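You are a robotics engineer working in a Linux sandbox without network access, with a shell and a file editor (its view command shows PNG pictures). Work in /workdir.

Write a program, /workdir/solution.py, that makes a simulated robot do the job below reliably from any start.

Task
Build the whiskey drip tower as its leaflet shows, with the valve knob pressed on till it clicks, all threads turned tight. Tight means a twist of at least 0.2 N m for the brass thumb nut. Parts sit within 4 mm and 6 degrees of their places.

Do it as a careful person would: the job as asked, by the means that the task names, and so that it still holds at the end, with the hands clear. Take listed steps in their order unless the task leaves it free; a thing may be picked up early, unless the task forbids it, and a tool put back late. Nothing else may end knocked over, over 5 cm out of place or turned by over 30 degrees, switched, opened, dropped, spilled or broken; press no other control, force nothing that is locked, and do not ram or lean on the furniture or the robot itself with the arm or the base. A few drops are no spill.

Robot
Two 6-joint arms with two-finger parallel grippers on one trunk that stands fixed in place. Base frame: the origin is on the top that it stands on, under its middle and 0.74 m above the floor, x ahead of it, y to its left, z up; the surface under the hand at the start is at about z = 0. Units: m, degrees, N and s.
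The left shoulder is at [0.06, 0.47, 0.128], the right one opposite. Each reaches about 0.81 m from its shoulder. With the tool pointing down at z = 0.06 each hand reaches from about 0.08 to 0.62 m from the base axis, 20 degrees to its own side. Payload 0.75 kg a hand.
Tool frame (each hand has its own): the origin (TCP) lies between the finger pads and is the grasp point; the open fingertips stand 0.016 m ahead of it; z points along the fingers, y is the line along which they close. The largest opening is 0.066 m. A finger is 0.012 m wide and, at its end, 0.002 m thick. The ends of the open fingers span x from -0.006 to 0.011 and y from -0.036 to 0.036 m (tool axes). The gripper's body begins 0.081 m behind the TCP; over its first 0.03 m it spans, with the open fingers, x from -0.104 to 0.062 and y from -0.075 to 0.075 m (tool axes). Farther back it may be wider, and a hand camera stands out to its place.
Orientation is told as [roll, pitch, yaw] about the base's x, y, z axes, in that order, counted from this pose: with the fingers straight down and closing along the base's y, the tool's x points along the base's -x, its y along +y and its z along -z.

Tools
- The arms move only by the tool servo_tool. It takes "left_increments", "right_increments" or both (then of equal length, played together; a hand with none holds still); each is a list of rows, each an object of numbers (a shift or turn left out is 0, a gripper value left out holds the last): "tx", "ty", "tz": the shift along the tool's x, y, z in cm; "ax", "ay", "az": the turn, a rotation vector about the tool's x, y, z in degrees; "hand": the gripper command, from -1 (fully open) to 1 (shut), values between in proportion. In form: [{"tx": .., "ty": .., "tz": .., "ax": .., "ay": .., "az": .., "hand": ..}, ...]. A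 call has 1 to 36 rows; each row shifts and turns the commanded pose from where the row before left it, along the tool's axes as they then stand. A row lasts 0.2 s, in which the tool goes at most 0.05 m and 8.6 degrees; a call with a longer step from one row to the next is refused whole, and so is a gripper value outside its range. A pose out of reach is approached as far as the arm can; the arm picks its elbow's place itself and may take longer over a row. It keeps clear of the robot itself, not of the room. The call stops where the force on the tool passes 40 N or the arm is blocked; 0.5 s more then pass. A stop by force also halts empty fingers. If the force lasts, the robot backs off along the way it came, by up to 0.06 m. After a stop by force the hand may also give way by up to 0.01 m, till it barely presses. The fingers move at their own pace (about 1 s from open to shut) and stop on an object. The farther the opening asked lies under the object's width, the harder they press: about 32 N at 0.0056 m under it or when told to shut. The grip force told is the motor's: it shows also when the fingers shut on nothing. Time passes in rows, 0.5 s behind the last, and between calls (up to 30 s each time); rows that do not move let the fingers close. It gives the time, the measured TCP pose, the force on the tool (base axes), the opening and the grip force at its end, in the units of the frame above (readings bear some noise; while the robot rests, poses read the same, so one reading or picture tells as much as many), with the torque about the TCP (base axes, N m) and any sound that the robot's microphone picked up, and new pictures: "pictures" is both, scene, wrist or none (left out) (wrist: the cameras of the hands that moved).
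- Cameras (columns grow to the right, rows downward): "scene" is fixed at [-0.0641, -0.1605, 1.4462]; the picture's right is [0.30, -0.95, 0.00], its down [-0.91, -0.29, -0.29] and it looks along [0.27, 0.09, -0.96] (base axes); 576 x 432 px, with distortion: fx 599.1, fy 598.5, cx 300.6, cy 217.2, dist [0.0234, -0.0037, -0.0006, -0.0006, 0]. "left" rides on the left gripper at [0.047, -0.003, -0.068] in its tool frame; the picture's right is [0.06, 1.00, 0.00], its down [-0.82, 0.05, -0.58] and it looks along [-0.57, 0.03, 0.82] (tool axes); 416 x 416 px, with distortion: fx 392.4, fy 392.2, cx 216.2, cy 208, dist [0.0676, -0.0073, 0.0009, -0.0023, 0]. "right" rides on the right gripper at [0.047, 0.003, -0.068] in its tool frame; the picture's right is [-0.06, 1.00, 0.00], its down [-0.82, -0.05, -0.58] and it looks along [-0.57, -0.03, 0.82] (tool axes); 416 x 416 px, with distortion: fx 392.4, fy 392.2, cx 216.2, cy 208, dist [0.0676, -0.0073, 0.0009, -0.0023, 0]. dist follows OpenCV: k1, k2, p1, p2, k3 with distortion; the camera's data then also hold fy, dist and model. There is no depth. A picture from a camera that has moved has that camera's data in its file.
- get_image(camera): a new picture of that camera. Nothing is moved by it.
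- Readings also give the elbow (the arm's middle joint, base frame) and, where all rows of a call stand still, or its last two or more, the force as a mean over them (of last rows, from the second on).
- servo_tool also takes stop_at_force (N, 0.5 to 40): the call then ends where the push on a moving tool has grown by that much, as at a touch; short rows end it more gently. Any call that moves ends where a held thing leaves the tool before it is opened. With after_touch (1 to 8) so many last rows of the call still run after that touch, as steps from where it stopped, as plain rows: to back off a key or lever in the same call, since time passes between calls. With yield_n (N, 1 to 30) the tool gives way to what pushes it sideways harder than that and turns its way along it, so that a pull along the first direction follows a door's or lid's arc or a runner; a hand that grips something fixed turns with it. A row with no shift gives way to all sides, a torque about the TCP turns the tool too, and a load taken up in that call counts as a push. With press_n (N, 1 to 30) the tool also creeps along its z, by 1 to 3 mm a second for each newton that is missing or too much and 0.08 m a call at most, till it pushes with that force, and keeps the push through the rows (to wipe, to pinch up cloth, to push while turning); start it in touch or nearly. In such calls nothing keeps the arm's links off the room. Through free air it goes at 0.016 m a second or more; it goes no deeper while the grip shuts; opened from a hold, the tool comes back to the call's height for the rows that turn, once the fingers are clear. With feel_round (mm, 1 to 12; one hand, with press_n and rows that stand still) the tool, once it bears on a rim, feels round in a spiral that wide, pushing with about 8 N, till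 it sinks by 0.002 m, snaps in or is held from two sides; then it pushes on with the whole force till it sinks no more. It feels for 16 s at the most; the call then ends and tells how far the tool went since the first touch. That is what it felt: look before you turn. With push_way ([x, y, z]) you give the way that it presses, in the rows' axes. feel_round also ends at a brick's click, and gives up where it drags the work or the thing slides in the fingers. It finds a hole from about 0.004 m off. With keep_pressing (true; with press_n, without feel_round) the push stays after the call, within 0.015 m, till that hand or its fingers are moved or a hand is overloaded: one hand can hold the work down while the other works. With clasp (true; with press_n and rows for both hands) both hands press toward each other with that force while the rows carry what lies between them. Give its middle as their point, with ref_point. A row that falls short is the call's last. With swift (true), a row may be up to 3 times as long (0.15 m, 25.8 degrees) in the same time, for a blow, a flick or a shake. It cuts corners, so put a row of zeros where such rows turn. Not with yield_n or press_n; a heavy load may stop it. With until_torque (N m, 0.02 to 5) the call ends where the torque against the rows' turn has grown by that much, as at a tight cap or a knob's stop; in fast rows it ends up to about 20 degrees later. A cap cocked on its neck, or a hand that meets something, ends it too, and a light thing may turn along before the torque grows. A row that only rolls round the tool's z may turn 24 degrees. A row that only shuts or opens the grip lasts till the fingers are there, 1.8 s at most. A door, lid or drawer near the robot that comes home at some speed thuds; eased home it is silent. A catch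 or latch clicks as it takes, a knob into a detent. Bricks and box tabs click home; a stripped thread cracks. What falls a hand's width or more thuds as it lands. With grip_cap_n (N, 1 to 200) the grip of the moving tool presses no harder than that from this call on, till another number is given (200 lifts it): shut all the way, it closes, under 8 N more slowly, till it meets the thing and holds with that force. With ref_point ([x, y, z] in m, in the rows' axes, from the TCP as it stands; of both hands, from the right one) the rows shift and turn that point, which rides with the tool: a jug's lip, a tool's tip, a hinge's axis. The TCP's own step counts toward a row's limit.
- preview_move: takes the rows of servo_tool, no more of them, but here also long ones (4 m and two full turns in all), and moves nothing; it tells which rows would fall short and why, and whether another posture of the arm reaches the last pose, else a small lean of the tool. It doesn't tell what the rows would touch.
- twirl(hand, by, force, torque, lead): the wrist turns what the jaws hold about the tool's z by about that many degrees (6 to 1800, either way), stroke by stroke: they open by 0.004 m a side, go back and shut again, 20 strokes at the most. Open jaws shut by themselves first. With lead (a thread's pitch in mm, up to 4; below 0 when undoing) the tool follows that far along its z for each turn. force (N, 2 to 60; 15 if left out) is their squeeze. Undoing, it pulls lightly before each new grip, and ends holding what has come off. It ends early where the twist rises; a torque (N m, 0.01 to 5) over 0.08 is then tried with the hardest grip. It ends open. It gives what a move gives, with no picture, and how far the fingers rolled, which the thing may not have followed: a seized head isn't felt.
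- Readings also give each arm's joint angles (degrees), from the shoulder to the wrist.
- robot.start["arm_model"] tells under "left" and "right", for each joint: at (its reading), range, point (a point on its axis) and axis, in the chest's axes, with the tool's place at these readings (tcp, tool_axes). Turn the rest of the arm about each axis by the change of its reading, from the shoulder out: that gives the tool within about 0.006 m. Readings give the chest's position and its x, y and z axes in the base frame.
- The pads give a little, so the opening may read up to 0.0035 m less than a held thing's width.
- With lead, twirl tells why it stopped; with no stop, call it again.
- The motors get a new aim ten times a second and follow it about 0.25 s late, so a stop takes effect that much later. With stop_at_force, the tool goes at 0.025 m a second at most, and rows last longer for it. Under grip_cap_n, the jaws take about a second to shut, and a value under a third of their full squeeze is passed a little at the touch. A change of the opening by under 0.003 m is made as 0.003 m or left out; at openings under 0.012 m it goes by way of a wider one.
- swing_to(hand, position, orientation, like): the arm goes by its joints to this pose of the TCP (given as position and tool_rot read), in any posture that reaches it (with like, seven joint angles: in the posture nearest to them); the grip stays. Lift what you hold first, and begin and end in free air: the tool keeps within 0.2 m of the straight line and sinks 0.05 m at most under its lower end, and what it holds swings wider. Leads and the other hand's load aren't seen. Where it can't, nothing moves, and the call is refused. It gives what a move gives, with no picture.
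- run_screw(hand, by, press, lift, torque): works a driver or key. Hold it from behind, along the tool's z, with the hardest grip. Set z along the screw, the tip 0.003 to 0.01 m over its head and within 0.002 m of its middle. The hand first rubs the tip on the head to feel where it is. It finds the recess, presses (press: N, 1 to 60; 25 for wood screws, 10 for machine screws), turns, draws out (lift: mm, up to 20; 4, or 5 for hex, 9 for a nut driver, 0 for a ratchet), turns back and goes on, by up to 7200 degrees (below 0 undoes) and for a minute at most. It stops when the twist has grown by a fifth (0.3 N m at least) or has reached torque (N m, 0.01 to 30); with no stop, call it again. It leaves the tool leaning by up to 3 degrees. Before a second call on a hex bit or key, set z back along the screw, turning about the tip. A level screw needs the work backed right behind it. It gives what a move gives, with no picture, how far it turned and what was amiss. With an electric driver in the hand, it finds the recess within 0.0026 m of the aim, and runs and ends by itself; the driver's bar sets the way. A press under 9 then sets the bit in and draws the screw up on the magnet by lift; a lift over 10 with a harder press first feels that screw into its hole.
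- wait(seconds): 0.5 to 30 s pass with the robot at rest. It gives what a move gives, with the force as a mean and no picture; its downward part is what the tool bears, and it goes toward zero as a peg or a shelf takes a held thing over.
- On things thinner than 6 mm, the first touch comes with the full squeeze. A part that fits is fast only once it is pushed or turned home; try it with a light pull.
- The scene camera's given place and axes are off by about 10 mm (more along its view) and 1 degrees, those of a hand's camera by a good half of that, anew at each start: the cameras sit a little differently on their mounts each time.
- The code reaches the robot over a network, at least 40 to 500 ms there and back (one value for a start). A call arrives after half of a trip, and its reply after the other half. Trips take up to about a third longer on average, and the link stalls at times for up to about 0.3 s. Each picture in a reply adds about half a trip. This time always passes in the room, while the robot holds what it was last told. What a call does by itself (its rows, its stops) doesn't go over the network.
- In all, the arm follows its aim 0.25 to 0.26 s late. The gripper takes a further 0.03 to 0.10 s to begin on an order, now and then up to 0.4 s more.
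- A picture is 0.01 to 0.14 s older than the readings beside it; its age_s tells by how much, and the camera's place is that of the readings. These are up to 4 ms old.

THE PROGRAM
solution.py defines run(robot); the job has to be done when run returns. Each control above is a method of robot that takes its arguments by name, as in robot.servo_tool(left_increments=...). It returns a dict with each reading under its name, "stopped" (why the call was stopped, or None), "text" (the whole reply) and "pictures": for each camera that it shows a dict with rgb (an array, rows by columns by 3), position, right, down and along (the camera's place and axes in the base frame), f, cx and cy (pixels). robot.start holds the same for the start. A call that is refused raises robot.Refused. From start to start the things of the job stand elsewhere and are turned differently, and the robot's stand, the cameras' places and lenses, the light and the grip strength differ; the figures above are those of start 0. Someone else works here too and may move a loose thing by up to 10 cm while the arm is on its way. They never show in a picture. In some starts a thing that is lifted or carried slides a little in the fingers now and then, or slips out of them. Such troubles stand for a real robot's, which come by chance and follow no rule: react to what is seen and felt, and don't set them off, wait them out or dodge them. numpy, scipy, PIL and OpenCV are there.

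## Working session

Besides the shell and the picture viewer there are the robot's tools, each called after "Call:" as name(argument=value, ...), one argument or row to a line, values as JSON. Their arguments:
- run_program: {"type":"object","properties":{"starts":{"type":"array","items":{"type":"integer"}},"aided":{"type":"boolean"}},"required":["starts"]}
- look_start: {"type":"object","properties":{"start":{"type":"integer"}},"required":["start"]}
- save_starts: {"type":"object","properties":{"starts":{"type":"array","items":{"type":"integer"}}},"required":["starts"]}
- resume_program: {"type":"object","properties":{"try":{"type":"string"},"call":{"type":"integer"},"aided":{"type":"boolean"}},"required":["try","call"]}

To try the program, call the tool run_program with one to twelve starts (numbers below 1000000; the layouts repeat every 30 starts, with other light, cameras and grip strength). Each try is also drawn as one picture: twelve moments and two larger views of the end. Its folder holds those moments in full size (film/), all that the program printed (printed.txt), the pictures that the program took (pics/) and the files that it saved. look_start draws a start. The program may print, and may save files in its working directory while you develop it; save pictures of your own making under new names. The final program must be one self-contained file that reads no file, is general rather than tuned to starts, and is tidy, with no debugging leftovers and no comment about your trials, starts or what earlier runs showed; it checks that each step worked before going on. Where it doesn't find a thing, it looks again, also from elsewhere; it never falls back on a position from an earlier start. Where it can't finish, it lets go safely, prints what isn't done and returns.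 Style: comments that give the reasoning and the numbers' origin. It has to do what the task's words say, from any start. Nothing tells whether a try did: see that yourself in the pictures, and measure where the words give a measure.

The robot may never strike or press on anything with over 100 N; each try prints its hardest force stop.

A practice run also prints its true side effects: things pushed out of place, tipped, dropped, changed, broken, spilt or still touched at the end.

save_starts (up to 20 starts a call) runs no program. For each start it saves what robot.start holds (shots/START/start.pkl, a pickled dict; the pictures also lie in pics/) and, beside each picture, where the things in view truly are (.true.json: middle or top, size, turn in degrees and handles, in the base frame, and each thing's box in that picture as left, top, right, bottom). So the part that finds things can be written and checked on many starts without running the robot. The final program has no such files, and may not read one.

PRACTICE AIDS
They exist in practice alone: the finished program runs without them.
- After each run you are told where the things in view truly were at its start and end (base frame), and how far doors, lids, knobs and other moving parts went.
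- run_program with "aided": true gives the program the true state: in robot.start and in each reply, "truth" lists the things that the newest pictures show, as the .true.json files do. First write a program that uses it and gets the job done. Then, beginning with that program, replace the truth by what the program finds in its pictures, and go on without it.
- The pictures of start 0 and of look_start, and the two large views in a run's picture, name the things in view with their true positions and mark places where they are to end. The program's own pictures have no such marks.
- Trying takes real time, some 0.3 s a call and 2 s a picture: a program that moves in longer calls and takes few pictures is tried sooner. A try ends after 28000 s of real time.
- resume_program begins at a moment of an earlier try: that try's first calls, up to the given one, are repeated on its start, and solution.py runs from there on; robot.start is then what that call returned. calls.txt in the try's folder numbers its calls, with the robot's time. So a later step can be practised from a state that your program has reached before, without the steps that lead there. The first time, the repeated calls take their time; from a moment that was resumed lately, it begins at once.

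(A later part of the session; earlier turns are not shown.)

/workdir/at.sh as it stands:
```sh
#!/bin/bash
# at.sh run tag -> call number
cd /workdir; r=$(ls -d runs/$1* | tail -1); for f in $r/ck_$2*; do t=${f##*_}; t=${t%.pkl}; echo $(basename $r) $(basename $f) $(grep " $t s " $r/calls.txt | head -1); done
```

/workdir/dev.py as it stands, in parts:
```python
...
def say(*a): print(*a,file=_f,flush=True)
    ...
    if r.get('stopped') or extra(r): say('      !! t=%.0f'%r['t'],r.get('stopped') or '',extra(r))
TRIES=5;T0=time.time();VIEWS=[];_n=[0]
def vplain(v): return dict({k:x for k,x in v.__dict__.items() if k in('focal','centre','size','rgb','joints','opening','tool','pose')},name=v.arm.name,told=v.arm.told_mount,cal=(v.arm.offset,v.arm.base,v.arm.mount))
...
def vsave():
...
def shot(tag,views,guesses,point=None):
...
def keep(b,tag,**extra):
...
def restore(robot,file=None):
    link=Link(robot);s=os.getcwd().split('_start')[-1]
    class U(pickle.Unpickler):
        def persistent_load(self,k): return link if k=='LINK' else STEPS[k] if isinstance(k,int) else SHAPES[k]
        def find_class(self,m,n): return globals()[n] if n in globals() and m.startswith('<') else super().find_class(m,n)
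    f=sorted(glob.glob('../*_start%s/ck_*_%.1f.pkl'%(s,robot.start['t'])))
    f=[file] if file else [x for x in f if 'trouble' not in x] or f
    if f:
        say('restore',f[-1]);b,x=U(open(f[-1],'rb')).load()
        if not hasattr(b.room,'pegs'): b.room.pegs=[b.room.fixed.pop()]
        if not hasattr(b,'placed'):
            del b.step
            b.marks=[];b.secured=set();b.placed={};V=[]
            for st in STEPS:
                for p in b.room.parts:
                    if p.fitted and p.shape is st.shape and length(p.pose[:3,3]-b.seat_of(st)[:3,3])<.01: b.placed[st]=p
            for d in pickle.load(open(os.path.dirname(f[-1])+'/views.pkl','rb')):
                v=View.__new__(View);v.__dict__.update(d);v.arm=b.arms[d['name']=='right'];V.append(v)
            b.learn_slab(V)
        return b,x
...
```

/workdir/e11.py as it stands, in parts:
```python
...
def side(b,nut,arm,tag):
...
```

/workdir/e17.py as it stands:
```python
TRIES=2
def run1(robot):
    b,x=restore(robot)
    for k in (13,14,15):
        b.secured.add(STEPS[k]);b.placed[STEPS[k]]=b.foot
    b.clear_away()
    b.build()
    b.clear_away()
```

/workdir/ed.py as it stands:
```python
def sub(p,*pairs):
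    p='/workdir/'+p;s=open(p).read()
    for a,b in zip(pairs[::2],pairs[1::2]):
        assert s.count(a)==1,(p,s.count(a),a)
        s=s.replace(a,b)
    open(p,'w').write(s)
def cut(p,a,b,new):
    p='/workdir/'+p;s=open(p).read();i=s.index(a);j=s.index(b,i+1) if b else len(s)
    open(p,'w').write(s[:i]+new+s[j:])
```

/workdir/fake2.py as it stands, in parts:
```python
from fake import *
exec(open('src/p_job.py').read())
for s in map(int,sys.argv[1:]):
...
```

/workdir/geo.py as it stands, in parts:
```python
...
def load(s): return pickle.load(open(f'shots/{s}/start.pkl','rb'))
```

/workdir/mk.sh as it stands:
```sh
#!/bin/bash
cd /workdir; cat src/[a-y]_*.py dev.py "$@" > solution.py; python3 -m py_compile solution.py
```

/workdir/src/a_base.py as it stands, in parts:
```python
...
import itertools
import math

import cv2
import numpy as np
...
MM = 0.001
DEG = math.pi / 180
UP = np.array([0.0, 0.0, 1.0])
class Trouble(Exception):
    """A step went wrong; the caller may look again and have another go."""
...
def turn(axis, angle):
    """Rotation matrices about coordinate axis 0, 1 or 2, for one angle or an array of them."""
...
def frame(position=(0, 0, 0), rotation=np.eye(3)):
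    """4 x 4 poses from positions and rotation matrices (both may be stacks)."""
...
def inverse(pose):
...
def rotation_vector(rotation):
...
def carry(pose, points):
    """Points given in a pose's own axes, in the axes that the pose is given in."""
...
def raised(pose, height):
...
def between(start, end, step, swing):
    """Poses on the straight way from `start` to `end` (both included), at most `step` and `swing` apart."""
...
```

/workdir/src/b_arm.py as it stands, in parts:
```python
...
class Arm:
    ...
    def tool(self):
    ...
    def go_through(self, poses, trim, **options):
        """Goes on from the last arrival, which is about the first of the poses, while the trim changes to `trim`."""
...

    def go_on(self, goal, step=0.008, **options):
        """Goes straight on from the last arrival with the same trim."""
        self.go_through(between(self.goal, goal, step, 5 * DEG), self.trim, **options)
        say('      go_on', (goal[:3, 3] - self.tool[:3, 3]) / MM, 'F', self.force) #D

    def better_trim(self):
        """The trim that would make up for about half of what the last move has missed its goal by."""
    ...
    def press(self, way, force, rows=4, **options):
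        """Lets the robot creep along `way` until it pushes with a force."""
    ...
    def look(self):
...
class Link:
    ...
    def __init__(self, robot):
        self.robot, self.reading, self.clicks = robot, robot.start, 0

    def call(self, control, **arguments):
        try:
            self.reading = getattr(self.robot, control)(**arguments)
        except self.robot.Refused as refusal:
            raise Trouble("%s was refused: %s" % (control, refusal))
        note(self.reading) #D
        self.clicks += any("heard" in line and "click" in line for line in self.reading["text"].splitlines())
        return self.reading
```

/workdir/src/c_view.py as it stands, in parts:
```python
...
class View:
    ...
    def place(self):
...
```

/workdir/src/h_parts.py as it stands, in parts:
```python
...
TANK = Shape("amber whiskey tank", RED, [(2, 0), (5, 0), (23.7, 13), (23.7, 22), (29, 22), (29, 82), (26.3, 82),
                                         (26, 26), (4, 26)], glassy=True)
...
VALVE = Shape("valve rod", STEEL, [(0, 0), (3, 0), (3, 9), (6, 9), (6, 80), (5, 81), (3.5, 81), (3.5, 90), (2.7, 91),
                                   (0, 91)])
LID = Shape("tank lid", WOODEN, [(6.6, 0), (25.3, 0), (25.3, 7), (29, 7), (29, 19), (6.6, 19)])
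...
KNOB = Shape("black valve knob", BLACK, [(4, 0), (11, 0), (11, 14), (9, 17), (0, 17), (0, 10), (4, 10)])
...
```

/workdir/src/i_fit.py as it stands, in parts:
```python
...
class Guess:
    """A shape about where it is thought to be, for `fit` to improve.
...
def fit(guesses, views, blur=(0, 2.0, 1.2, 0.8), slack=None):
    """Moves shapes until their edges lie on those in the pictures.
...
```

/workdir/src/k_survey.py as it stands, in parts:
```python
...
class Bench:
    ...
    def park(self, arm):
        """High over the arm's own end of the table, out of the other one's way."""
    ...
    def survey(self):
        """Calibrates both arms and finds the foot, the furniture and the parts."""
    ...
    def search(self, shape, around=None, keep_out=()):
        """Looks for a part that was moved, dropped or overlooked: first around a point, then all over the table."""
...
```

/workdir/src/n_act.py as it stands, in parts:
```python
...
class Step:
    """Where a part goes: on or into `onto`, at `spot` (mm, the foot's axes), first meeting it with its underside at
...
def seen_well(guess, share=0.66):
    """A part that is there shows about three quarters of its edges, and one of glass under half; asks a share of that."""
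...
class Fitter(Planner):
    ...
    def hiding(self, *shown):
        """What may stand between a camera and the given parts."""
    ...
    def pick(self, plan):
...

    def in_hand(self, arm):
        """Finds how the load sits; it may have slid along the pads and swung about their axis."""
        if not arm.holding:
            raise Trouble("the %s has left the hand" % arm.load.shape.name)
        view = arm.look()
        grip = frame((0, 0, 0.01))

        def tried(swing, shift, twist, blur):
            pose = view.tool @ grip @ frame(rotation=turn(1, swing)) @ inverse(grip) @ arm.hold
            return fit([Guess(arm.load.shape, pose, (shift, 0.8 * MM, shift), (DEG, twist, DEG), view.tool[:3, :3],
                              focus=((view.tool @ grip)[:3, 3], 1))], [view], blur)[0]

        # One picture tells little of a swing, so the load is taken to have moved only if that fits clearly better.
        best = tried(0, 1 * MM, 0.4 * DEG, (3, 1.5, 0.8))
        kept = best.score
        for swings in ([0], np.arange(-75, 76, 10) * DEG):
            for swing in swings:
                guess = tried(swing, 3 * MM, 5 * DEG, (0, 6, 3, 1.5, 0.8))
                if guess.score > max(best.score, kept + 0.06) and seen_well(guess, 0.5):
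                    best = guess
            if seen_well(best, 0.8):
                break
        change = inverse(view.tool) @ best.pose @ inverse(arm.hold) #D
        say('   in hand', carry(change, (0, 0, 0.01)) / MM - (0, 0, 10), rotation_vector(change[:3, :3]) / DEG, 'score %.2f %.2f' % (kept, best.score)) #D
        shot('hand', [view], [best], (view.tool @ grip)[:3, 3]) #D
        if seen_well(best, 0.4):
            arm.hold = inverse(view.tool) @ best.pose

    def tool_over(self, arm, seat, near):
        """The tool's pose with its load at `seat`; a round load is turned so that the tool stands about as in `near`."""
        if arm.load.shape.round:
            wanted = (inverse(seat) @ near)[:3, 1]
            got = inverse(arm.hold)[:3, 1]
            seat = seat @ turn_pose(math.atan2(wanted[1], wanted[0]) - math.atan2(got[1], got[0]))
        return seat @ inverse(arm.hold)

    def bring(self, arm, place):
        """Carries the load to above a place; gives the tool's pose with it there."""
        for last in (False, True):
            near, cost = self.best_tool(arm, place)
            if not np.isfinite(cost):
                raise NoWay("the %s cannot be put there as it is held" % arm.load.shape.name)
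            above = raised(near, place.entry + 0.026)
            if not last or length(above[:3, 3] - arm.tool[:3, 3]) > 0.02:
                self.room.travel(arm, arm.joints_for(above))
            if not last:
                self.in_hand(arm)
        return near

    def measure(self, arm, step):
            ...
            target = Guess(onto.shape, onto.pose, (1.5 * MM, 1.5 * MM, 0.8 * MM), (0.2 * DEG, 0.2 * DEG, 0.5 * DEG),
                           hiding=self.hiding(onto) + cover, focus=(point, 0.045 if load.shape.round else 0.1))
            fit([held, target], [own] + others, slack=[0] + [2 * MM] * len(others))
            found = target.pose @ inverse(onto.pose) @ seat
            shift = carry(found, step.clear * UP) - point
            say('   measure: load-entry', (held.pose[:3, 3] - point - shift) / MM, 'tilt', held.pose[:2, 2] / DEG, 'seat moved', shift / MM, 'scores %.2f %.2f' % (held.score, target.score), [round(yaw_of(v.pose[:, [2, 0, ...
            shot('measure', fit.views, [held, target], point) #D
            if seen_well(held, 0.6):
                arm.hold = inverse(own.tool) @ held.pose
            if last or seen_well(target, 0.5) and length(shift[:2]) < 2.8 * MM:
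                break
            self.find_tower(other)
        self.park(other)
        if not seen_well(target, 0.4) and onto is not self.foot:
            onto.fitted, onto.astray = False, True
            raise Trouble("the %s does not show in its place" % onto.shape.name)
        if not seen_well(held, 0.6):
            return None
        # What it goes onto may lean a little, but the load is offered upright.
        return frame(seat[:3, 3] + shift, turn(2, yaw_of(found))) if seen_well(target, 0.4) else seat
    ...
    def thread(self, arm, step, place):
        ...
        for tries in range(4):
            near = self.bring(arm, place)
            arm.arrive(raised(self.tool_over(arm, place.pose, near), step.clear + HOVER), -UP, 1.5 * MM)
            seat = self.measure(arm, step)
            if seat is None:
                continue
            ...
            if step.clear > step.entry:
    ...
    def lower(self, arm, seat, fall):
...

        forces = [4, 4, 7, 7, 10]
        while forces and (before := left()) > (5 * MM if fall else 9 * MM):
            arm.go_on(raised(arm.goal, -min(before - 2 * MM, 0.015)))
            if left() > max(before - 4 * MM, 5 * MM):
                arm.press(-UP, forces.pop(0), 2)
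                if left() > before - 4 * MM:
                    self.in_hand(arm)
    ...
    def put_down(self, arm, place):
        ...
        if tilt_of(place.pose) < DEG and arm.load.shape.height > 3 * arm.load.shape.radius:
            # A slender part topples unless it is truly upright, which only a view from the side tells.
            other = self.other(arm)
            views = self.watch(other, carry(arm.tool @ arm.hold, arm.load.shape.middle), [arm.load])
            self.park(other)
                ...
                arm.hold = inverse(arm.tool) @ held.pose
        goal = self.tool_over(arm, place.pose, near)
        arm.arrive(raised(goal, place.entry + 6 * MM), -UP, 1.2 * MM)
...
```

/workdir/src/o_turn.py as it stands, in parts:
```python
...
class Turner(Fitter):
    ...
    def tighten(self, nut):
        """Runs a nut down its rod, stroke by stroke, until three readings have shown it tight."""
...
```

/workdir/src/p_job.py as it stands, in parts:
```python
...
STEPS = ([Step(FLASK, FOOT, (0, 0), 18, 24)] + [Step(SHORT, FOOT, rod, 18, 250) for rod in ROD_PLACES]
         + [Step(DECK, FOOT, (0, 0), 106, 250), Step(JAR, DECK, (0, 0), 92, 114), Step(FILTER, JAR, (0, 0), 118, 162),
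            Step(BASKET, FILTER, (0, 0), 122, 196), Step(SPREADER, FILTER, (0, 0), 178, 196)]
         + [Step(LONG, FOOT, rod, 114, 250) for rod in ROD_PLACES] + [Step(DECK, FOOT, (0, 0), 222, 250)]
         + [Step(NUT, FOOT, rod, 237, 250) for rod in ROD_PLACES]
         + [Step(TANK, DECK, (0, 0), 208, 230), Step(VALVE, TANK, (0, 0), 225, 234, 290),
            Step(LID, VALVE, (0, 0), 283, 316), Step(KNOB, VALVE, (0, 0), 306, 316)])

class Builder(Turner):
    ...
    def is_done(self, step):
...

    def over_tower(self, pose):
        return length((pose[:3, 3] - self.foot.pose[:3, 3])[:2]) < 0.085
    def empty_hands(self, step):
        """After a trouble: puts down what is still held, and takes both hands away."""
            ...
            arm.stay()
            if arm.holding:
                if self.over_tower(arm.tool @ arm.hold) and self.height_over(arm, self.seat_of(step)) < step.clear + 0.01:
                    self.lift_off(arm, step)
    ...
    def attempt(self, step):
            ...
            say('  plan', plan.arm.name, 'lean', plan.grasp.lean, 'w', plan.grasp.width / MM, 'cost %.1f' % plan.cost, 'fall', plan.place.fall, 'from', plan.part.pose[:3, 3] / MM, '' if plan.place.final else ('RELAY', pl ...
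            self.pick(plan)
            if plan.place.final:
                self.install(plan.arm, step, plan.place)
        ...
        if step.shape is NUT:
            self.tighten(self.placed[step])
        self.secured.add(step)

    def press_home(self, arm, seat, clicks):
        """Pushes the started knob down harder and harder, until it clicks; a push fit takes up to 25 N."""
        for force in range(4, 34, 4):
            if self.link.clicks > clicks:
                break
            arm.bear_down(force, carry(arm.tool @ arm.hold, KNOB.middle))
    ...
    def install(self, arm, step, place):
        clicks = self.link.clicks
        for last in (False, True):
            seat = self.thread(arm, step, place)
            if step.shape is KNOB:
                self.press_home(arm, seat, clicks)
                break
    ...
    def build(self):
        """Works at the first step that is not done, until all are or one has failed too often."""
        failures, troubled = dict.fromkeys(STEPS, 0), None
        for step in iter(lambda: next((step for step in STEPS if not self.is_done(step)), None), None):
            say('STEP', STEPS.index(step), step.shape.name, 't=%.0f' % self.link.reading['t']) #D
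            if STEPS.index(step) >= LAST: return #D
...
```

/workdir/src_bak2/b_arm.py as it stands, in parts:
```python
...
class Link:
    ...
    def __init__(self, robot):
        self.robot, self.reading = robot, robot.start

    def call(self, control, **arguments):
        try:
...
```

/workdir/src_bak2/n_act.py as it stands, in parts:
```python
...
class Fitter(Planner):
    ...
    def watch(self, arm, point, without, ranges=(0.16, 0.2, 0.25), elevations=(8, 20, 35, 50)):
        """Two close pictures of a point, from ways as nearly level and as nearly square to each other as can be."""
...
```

```bash
cd /workdir; cat > /tmp/e.py <<'E'
import sys;sys.path.insert(0,'/workdir')
from ed import *
cut('src/n_act.py','    def in_hand(self, arm):','    def tool_over','''    def find_load(self, arm, own, others=()):
        """Finds how the load sits, and tells whether it shows well; it may have slid along the pads and swung
        about their axis. The hand's own picture tells little of a swing, so that is left to the other hand's."""
        grip = own.tool @ frame((0, 0, 0.01))

        def tried(swing, shift, twist, blur):
            pose = grip @ frame(rotation=turn(1, swing)) @ inverse(grip) @ own.tool @ arm.hold
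            return fit([Guess(arm.load.shape, pose, (shift, 0.8 * MM, shift), (DEG, twist, DEG), own.tool[:3, :3],
                              self.hiding(arm.load) if others else (), (grip[:3, 3], 1))],
                       [own, *others], blur, [0] + [2 * MM] * len(others))[0]

        # The load is taken to have moved far only if that fits clearly better.
        best = tried(0, 1 * MM, 2 * DEG if others else 0.4 * DEG, (0, 3, 1.5, 0.8))
        kept = best.score
        for swings in ([0], np.arange(-75, 76, 10) * DEG) if others else ([0],):
            for swing in swings:
                guess = tried(swing, 3 * MM, 5 * DEG if others else 0.4 * DEG, (0, 6, 3, 1.5, 0.8))
                if guess.score > max(best.score, kept + 0.06) and seen_well(guess, 0.5):
                    best = guess
            if seen_well(best, 0.8):
                break
        change = inverse(own.tool) @ best.pose @ inverse(arm.hold) #D
        say('   in hand', carry(change, (0, 0, 0.01)) / MM - (0, 0, 10), rotation_vector(change[:3, :3]) / DEG, 'score %.2f %.2f' % (kept, best.score), len(others)) #D
        shot('hand', fit.views, [best], grip[:3, 3]) #D
        if seen_well(best, 0.4):
            arm.hold = inverse(own.tool) @ best.pose
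        return seen_well(best, 0.6)

    def in_hand(self, arm, closely=False):
        """Checks the load in the hand's own picture and, if asked to or if that leaves a doubt, from the side."""
        if not arm.holding:
            raise Trouble("the %s has left the hand" % arm.load.shape.name)
        if closely or not self.find_load(arm, arm.look()):
            other = self.other(arm)
            others = self.watch(other, carry(arm.tool @ arm.hold, arm.load.shape.middle), [arm.load], (0.2, 0.25))
            self.park(other)
            self.find_load(arm, arm.look(), others)

''')
sub('src/n_act.py','''                arm.hold = inverse(own.tool) @ held.pose
            if last or''','''                arm.hold = inverse(own.tool) @ held.pose
            else:
                self.find_load(arm, own, others)
            if last or''',
'''    def bring(self, arm, place):''','''    def bring(self, arm, place, closely=False):''',
'''                self.in_hand(arm)
        return near''','''                self.in_hand(arm, closely)
        return near''')
cut('src/n_act.py','''        near = self.bring(arm, place)
        if tilt_of''','        goal = self.tool_over(arm, place.pose, near)','''        # A slender part topples unless it is truly upright, which only a view from the side tells.
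        near = self.bring(arm, place, arm.load.shape.height > 3 * arm.load.shape.radius)
''')
E
python3 /tmp/e.py; ./mk.sh e17.py; ./at.sh 037 done
```

```text
037_start6 ck_done11_1421.9.pkl 623 1421.9 s servo_tool
037_start6 ck_done12_1543.4.pkl 680 1543.4 s servo_tool
037_start6 ck_done16_1627.4.pkl 720 1627.4 s servo_tool
```

Call:
resume_program(
  try="037_start6",
  call=720,
)

```text
start 6: the program ran to its end; ended at 1627 s after 0 calls; force stops 0; side effects: none; picture: runs/038_start6/film.png
truly, at the start (base frame, m): tower foot middle [0.411, 0.016, 0.125], turned -77.0 degrees; catch flask middle [0.2, 0.033, 0.034], turned 88.0 degrees; short copper spacer middle [0.269, 0.194, 0.052], turned -90.0 degrees; long black spacer middle [0.319, 0.219, 0.062], turned -90.0 degrees; short copper spacer middle [0.269, 0.244, 0.052], turned -90.0 degrees; long black spacer middle [0.319, 0.269, 0.062], turned -90.0 degrees; short copper spacer middle [0.269, 0.294, 0.052], turned -90.0 degrees; long black spacer middle [0.319, 0.319, 0.062], turned -90.0 degrees; walnut tower deck middle [0.451, 0.386, 0.024], turned -90.0 degrees; walnut tower deck middle [0.451, 0.234, 0.024], turned -90.0 degrees; clear spice jar middle [0.297, -0.439, 0.035], turned -88.0 degrees; stem filter middle [0.553, -0.272, 0.045], turned -108.0 degrees; spice basket middle [0.259, -0.065, 0.028], turned 50.0 degrees; drip spreader middle [0.286, -0.309, 0.016], turned -42.0 degrees; amber whiskey tank middle [0.502, -0.335, 0.037], turned -155.0 degrees; valve rod middle [0.49, -0.27, 0.057], turned -90.0 degrees
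truly, at the end (base frame, m): tower foot middle [0.411, 0.016, 0.125], turned -77.0 degrees; short copper spacer middle [0.356, 0.06, 0.062], turned -108.0 degrees; long black spacer middle [0.356, 0.06, 0.168], turned 133.0 degrees; short copper spacer middle [0.38, -0.048, 0.062], turned -148.0 degrees; long black spacer middle [0.38, -0.047, 0.168], turned 170.0 degrees; walnut tower deck middle [0.414, 0.017, 0.11], turned -77.0 degrees; walnut tower deck middle [0.413, 0.017, 0.226], turned -77.0 degrees; clear spice jar middle [0.407, 0.017, 0.127], turned 72.0 degrees; stem filter middle [0.406, 0.016, 0.157], turned -144.0 degrees; spice basket middle [0.406, 0.016, 0.15], turned 124.0 degrees; drip spreader middle [0.407, 0.016, 0.186], turned 24.0 degrees; amber whiskey tank middle [0.405, 0.015, 0.249], turned -25.0 degrees; valve rod middle [0.49, -0.27, 0.057], turned -90.0 degrees; tank lid middle [0.508, -0.478, 0.01], turned 52.0 degrees; brass thumb nut middle [0.19, 0.475, 0.008], turned 48.0 degrees; brass thumb nut middle [0.247, 0.345, 0.016], turned -156.0 degrees
```

```bash
cd /workdir; cat runs/038*/log.txt | tail -20; cat runs/038*/printed.txt
```

```text
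Traceback (most recent call last):
  File "solution.py", line 2354, in run
    try: run1(robot)
         ~~~~^^^^^^^
  File "solution.py", line 2360, in run1
    b,x=restore(robot)
    ^^^
TypeError: cannot unpack non-iterable NoneType object

END t=0 real 320
```

```bash
cd /workdir; tail -3 runs/038*/calls.txt; ls runs/037*/*.pkl; python3 - <<'E'
import sys;sys.path.insert(0,'/workdir')
from ed import *
sub('dev.py',"""    f=sorted(glob.glob('../*_start%s/ck_*_%.1f.pkl'%(s,robot.start['t'])))
""","""    dt=lambda x:round(abs(float(x.split('_')[-1][:-4])-robot.start['t']),1)
    f=[x for x in glob.glob('../*_start%s/ck_*.pkl'%s) if dt(x)<4];f=sorted(x for x in f if dt(x)==min(map(dt,f)));say('t',robot.start['t'])
""")
E
./mk.sh e17.py
```

```text
718 1623.8 s servo_tool
719 1625.2 s servo_tool
720 1627.2 s servo_tool
runs/037_start6/ck_done11_1421.9.pkl
runs/037_start6/ck_done12_1543.4.pkl
runs/037_start6/ck_done16_1627.4.pkl
runs/037_start6/ck_trouble_1667.2.pkl
runs/037_start6/ck_trouble_1709.3.pkl
runs/037_start6/track.pkl
```

Call:
resume_program(
  try="037_start6",
  call=720,
)

```text
start 6: the program ran to its end; ended at 1941 s after 150 calls; force stops 0; side effects: none; picture: runs/039_start6/film.png
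truly, at the start (base frame, m): tower foot middle [0.411, 0.016, 0.125], turned -77.0 degrees; catch flask middle [0.2, 0.033, 0.034], turned 88.0 degrees; short copper spacer middle [0.269, 0.194, 0.052], turned -90.0 degrees; long black spacer middle [0.319, 0.219, 0.062], turned -90.0 degrees; short copper spacer middle [0.269, 0.244, 0.052], turned -90.0 degrees; long black spacer middle [0.319, 0.269, 0.062], turned -90.0 degrees; short copper spacer middle [0.269, 0.294, 0.052], turned -90.0 degrees; long black spacer middle [0.319, 0.319, 0.062], turned -90.0 degrees; walnut tower deck middle [0.451, 0.386, 0.024], turned -90.0 degrees; walnut tower deck middle [0.451, 0.234, 0.024], turned -90.0 degrees; clear spice jar middle [0.297, -0.439, 0.035], turned -88.0 degrees; stem filter middle [0.553, -0.272, 0.045], turned -108.0 degrees; spice basket middle [0.259, -0.065, 0.028], turned 50.0 degrees; drip spreader middle [0.286, -0.309, 0.016], turned -42.0 degrees; amber whiskey tank middle [0.502, -0.335, 0.037], turned -155.0 degrees; valve rod middle [0.49, -0.27, 0.057], turned -90.0 degrees
truly, at the end (base frame, m): tower foot middle [0.411, 0.016, 0.125], turned -77.0 degrees; short copper spacer middle [0.356, 0.06, 0.062], turned -108.0 degrees; long black spacer middle [0.356, 0.06, 0.168], turned 133.0 degrees; short copper spacer middle [0.38, -0.048, 0.062], turned -148.0 degrees; long black spacer middle [0.38, -0.047, 0.168], turned 170.0 degrees; walnut tower deck middle [0.414, 0.017, 0.11], turned -77.0 degrees; walnut tower deck middle [0.413, 0.017, 0.226], turned -77.0 degrees; clear spice jar middle [0.407, 0.017, 0.127], turned 72.0 degrees; spice basket middle [0.406, 0.016, 0.15], turned 124.0 degrees; amber whiskey tank middle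 [0.405, 0.014, 0.249], turned -26.0 degrees; valve rod middle [0.405, 0.014, 0.268], turned -38.0 degrees; tank lid middle [0.406, 0.014, 0.293], turned 144.0 degrees; brass thumb nut middle [0.19, 0.475, 0.008], turned 48.0 degrees; brass thumb nut middle [0.247, 0.345, 0.016], turned -156.0 degrees; brass thumb nut middle [0.362, 0.235, 0.016], turned 82.0 degrees; valve knob middle [0.405, 0.015, 0.313], turned -64.0 degrees
```

```bash
cd /workdir; ./lg.sh 039 3 | tail -90
```

```text
 arrive [1.01 0.2 2.55]
 arrive [0.02 0.34 0.5 ]
 go_on [-0.15 -1.26 0.69] F [-3.5 -2. 0.7]
 gripped 10.6 32.9 [ 0.34 1.05 -1.21]
 in hand [ 0.32 0.13 -0.02] [ 0.11 -0.06 -0.17] score 0.62 0.62 0 #3
 arrive [-1.31 -2.15 1.19]
 arrive [ 0.81 -0.48 -0.45]
 measure: load-entry [ 1.78 0.83 14.3 ] tilt [-0.21 -0. ] seat moved [-1.67 0.05 -0.99] scores 0.71 0.79 [26, -60, -140] #4
 arrive [-0.52 -0.27 0.74]
 go_on [ 0.3 -0.16 0.08] F [3.9 7.3 1.8]
 press [-0.35 -1.18 -1.49] F [2.3 5.3 4.8]
 lowered to -1.4
 inspect [-0.67 -1.07 -1.88] tilt 1.3 score 0.68 #5
== keep done17 1701.4 cpu 1 real 85
STEP 18 tank lid t=1701
 plan right lean -50 w 58.0 cost 0.6 fall 0 from [ 510.62 -477.46 -0.7 ] 
 refit [ 0.91 -0.32 -0.45] z -1.1 tilt 0.7 score 0.77 0.77 #6
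 refit [-0.31 0.33 0.85] z -0.3 tilt 0.3 score 0.78 0.76 #7
 arrive [0.07 0.15 3.19]
 arrive [1.64 0.62 2.07]
 arrive [ 0.5 0.37 -0.38]
 go_on [ 0.06 0.06 -0.32] F [-4.4 -0.8 0.9]
 gripped 56.0 32.8 [2.11 0.2 0.52]
 in hand [-1.12 0.18 0.37] [ 0.32 -0.14 -0.39] score 0.78 0.78 0 #8
 arrive [ 0.45 -3.3 3.11]
 arrive [ 0.06 -0.4 0.36]
 measure: load-entry [ 1.45 1.09 13.88] tilt [-0.02 -0.05] seat moved [-1.87 -0.73 -2.12] scores 0.86 0.64 [71, -40, -121] #9
 arrive [ 0.38 -0.1 -0.29]
 go_on [ 0.78 -0.72 0.11] F [6. 6. 3.5]
 go_on [ 1.52 -0.32 0.21] F [5.9 6.2 2.7]
 press [-0.48 -0.35 -0.21] F [5.8 5.6 6.1]
 press [-0.57 -0.85 -0.49] F [5.1 4.5 7.8]
 lowered to 8.4
 in hand [-0.77 0.01 0.34] [-0.6 1.75 0.63] score 0.78 0.78 0 #10
 arrive [-0.9 -4.19 8.22]
 arrive [0.22 0.09 0.9 ]
 measure: load-entry [-0.89 -0.58 11.3 ] tilt [0.43 0.27] seat moved [-2.01 -0.31 -2.35] scores 0.88 0.60 [33, -80, -120] #11
 arrive [ 0.56 -0.86 -0.07]
 arrive [-0.64 0.1 0.63]
 go_on [ 0.54 -0.61 -0.14] F [3.6 6.3 2.5]
 go_on [ 0.97 -0.17 -0.26] F [4.5 6.6 2.7]
 go_on [ 1. 0.27 -7.42] F [3.4 6.1 5.7]
 press [-0.02 -0.09 -0.13] F [4. 6.4 5.3]
 in hand [-0.12 0.02 0.07] [-0.08 0.76 0.02] score 0.79 0.79 0 #12
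 go_on [ 0.4 1.04 -7. ] F [3.8 5.4 6.5]
 press [ 0. -0. -0.02] F [2.3 4.6 6. ]
 in hand [-0.13 -0. 0.08] [-0.15 1.21 0.03] score 0.72 0.72 0 #13
 go_on [ 0.26 0.19 -6.64] F [ 4.3 6.1 10.3]
 press [ 0.1 -0.09 -0.07] F [ 4.3 6. 10.6]
 in hand [-0.3 0.02 -0.77] [-0.19 1.1 0.06] score 0.49 0.49 0 #14
 go_on [ 0.13 0.64 -6.93] F [ 3.6 5.4 12.1]
 press [ 0.1 -0.1 -0.11] F [2.5 2.5 9.9]
 in hand [-0.11 -0.06 0.29] [-0.38 2.14 0.08] score 0.69 0.69 0 #15
 press [-0.59 -0.37 0.41] F [1. 1.2 4.3]
 press [ 0.79 0.38 -0.48] F [ 4.5 6. 11.9]
 lowered to 8.8
 inspect [ 0.69 -0.28 2.01] tilt 0.3 score 0.71 #16
== keep done18 1834.4 cpu 3 real 293
STEP 19 black valve knob t=1834
 plan right lean -50 w 22.0 cost 0.9 fall 0 from [ 669.59 -252.4 1.24] 
 refit [-0.58 0.06 -0.42] z 0.8 tilt 3.1 score 0.71 0.73 #17
 refit [-0.18 -0.07 -0.12] z 0.7 tilt 1.5 score 0.69 0.56 #18
 arrive [ 2.29 0.67 13.66]
 arrive [1.38 0.41 2.25]
 arrive [-0.42 -0.27 -1.18]
 arrive [-0.34 -0.03 -0.38]
 go_on [-0.42 -0.65 0.01] F [-5.1 -1.3 1. ]
 gripped 20.9 33.0 [1.08 1.01 0.45]
 in hand [-0.34 0.17 -1.56] [ 0.04 0.18 -0.05] score 0.59 0.59 0 #19
 arrive [-0.49 -1.8 -0.53]
 arrive [ 0.17 0.32 -0.82]
 measure: load-entry [-0.09 0.17 14.29] tilt [0.24 0.57] seat moved [-0.53 -0.82 -2.05] scores 0.73 0.69 [55, -40, -120] #20
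 arrive [ 0.71 -0.57 0.61]
 arrive [-1.22 0.23 -0.33]
 arrive [ 1.09 -0.67 0.48]
 arrive [-0.91 0.02 -1.05]
 go_on [-0.44 -0.14 -1.25] F [5. 7.2 2.5]
 bear 4 [-0.42 0.08 1.77] tilt 0.3 F [1.6 2.3 9. ] [-0.01, 0.05, -0.01]
 bear 8 [-0.22 -0.19 1.4 ] tilt 0.4 F [ 3. 3.6 14.2] [-0.09, 0.02, 0.02]
 bear 12 [-0.88 -1.12 1.22] tilt 0.5 F [-0.5 0.1 15.7] [0.08, -0.1, 0.0]
 bear 16 [-0.77 -1.16 0.95] tilt 0.8 F [ 2. 2.6 19.4] [0.15, -0.1, 0.0]
 !! t=1924 heard: snap
 bear 20 [-1.09 -1.33 0.07] tilt 0.9 F [ 0.5 -0.9 24.6] [0.24, -0.13, -0.03]
 bear 24 [-1.41 -0.96 0.05] tilt 1.0 F [ 3.5 3.7 31.6] [-0.02, -0.09, -0.04]
 bear 28 [-1.31 -0.73 -0.43] tilt 1.2 F [ 4.8 5. 34.8] [0.11, -0.07, -0.02]
 bear 32 [-1.53 -0.26 -2.23] tilt 1.1 F [ 5. 3.6 35. ] [0.25, -0.17, 0.02]
 eased [-1.45 -0.62 -1.81] F [0.7 1. 3.3]
 inspect [-0.84 0.81 -0.2 ] tilt 1.5 score 0.58 #21
== keep done19 1935.3 cpu 4 real 497
END t=1940 real 500
```

View /workdir/runs/039_start6/film.png

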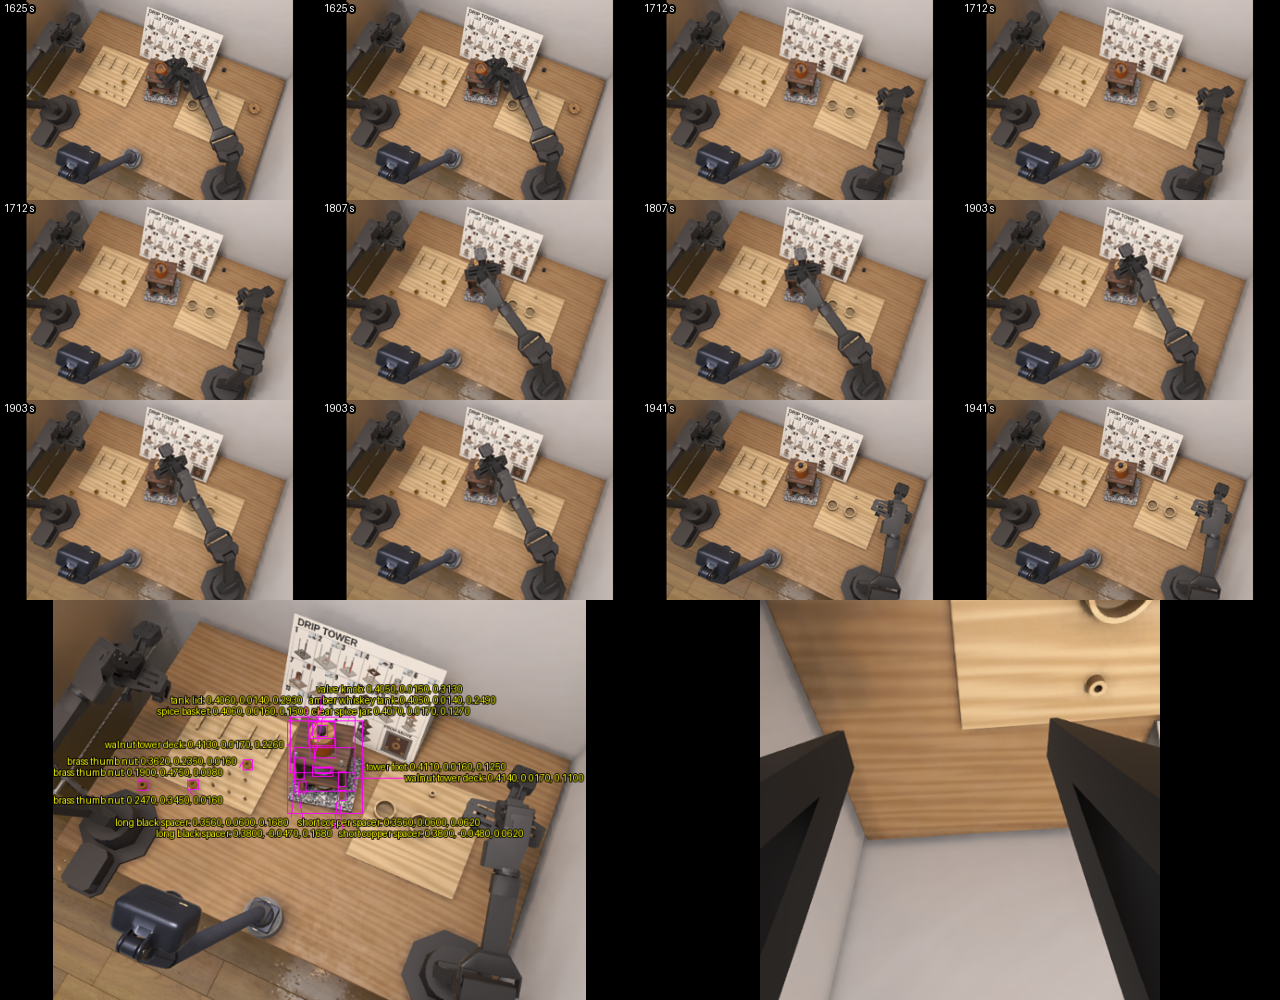

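```bash
cd /workdir; cat > /tmp/e.py <<'E'
import sys;sys.path.insert(0,'/workdir')
from ed import *
sub('src/b_arm.py','''        self.robot, self.reading, self.clicks = robot, robot.start, 0
''','''        self.robot, self.reading = robot, robot.start
        self.clicked = False    # whether a click has been heard since this was last cleared
''','''        self.clicks += any("heard" in line and "click" in line for line in self.reading["text"].splitlines())
''','''        self.clicked |= bool(re.search("heard.*(snap|click)", self.reading["text"]))
''','''    def go_on(self, goal, step=0.008, **options):
        """Goes straight on from the last arrival with the same trim."""
        self.go_through(between(self.goal, goal, step, 5 * DEG), self.trim, **options)
''','''    def go_on(self, goal, step=0.008, mending=False, **options):
        """Goes straight on from the last arrival with the same trim, or with a better one."""
        self.go_through(between(self.goal, goal, step, 5 * DEG), self.better_trim() if mending else self.trim, **options)
''')
sub('src/a_base.py','import math\n','import math\nimport re\n')
sub('src/n_act.py','''        forces = [4, 4, 7, 7, 10]
''','''        # A rod guides its load. The valve rod gives way to the lid instead, whose plug has still to find the tank.
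        unguided = arm.load.shape is LID
        pushes = [{"force": 6, "feel_round": 2}] * 2 if unguided else [{"force": force} for force in (4, 4, 7, 7, 10)]
''','''        while forces and (before''','''        while pushes and (before''',
'''            arm.go_on(raised(arm.goal, -min(before - 2 * MM, 0.015)))
            if left() > max(before - 4 * MM, 5 * MM):
                arm.press(-UP, forces.pop(0), 2)
''','''            arm.go_on(raised(arm.goal, -min(before - 2 * MM, 0.006 if unguided else 0.015)), mending=unguided)
            if left() > max(before - 3 * MM, 5 * MM):
                arm.press(-UP, rows=2, **pushes.pop(0))
''','''(5 * MM if fall else 9 * MM)''','''(5 * MM if fall or unguided else 9 * MM)''')
sub('src/p_job.py','225, 234, 290','223, 232, 290','Step(LID, VALVE, (0, 0), 283, 316), Step(KNOB, VALVE, (0, 0), 306, 316)])','''Step(LID, TANK, (0, 0), 283, 314), Step(KNOB, VALVE, (0, 0), 304, 314)])
TRIES = 6       # at one step, before the job is given up''',
'''            if arm.holding:
                if self.over_tower''','''            if arm.holding and not (arm.load.shape is KNOB and self.link.clicked):
                if self.over_tower''',
'''            self.pick(plan)
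''','''            self.link.clicked = False
            self.pick(plan)
''','''            self.tighten(self.placed[step])
''','''            self.tighten(self.placed[step])
        if step.shape is KNOB and not self.link.clicked:
            self.placed.pop(step).fitted = False
            raise Trouble("the knob sits on its stem but has not clicked")
''','def press_home(self, arm, seat, clicks):','def press_home(self, arm, seat):','''            if self.link.clicks > clicks:
''','''            if self.link.clicked:
''','''        clicks = self.link.clicks
''','','self.press_home(arm, seat, clicks)','self.press_home(arm, seat)')
open('/workdir/src/p_job.py','a').write('''
    def stand_back(self):
        """Leaves both hands empty and clear, as far as that can still be done."""
        for _ in range(3):
            try:
                return self.empty_hands(self.next_step() or STEPS[-1])
            except Trouble as trouble:
                print("While letting go:", trouble)


def run(robot):
    builder = Builder(robot)
    try:
        builder.survey()
        builder.build()
    except Trouble as trouble:
        print("Giving up:", trouble)
    builder.stand_back()
    left = [step.shape.name for step in STEPS if not builder.is_done(step)]
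    print("Not done: " + ", ".join(left) if left else "The drip tower is built.")
''')
sub('src/p_job.py','''        for step in iter(lambda: next((step for step in STEPS if not self.is_done(step)), None), None):
''','''        while step := self.next_step():
''','''    def over_tower(self, pose):''','''    def next_step(self):
        return next((step for step in STEPS if not self.is_done(step)), None)

    def over_tower(self, pose):''')
sub('dev.py','TRIES=5;','')
E
python3 /tmp/e.py; cat > job.py <<'E'
def run1(robot):
    if robot.start['t']: b,x=restore(robot)
    else:
        b=Builder(robot);b.survey();vsave();VIEWS.clear();keep(b,'done')
    try: b.build()
    except Trouble as e: say('GIVE UP',e)
    b.stand_back()
    say('LEFT',[STEPS.index(s) for s in STEPS if not b.is_done(s)])
E
./mk.sh job.py; python3 fake2.py $(seq 0 29) 2>&1 | sed 's/.*nut:[^ ]* tank/tank/' 
```

```text
Still running in the background as job /tmp/bash_jobs.1000/ee651df46903 (pid 8323).
```

```bash
sleep 120; cat /tmp/bash_jobs.1000/ee651df46903/stdout /tmp/bash_jobs.1000/ee651df46903/stderr; ps aux | grep fake2 | head -3
```

```text
agent     8354  0.0  0.0   4320  2684 ?        S    11:31   0:00 grep fake2
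```

```bash
cat /tmp/bash_jobs.1000/ee651df46903/stdout /tmp/bash_jobs.1000/ee651df46903/stderr
```

```text
tank:r-50(0) rod:r-50(1) lid:r-50(1) knob:r16(5)>r-50(0) 38s
tank:r-44(0) rod:r-50(1) lid:r-38(0) knob:r16(5)>r-44(0) 40s
tank:r50(0) rod:r-50(1) lid:r-38(1) knob:r16(5)>r-44(0) 50s
tank:r-44(0) rod:r-50(1) lid:r-44(1) knob:r-44(1) 22s
tank:r-44(0) rod:r-50(1) lid:r-44(0) knob:l-44(1) 31s
tank:r-44(0) rod:r-50(1) lid:r-44(1) knob:r16(5)>r-44(0) 38s
tank:r-50(0) rod:r-57(1) lid:l-44(0) knob:r-50(1) 21s
tank:r-44(0) rod:r-50(1) lid:r-44(0) knob:r-44(1) 35s
tank:l-44(0) rod:r-50(1) lid:r-44(0) knob:r-44(0) 35s
tank:r44(0) rod:r-50(1) lid:r-38(1) knob:r-31(1) 21s
tank:r-44(0) rod:r-50(1) lid:l-44(0) knob:r-16(5)>r-44(0) 35s
tank:r-50(0) rod:r-50(1) lid:r-44(1) knob:r-16(5)>r-50(0) 34s
tank:l-50(0) rod:r-50(1) lid:r-50(0) knob:r16(5)>r-50(0) 45s
tank:r-44(0) rod:r-50(1) lid:r-38(1) knob:XX 28s
tank:l-44(0) rod:r-50(1) lid:r-44(0) knob:r-44(0) 29s
tank:l-44(0) rod:r-50(1) lid:r-44(0) knob:l-44(0) 22s
tank:r-44(0) rod:r-50(1) lid:r-44(0) knob:r-44(1) 19s
tank:r50(0) rod:r-50(1) lid:r-44(0) knob:r-44(0) 36s
tank:r50(0) rod:r-50(1) lid:r-44(0) knob:r-44(1) 35s
tank:r-44(0) rod:r-50(1) lid:r-44(0) knob:r16(5)>r-44(0) 38s
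tank:r50(0) rod:r-50(1) lid:r-44(0) knob:r-44(0) 23s
tank:l-44(0) rod:r-50(1) lid:r38(1) knob:r-31(2) 21s
tank:r-44(0) rod:r-50(1) lid:r-44(0) knob:r-44(0) 21s
tank:r50(0) rod:r-50(1) lid:r-44(0) knob:r-50(1) 24s
tank:r-44(0) rod:r-50(1) lid:r-44(0) knob:r-44(1) 21s
tank:r-44(0) rod:r-50(1) lid:r-44(0) knob:r-44(0) 22s
tank:r-44(0) rod:r-50(1) lid:r-44(1) knob:r-16(5)>r-44(0) 49s
tank:r-50(0) rod:r-57(1) lid:r-50(0) knob:l-44(0) 21s
tank:r50(0) rod:r-50(1) lid:r-44(0) knob:r-44(0) 20s
tank:r-44(0) rod:r-50(1) lid:r-44(1) knob:r-44(1) 21s
```

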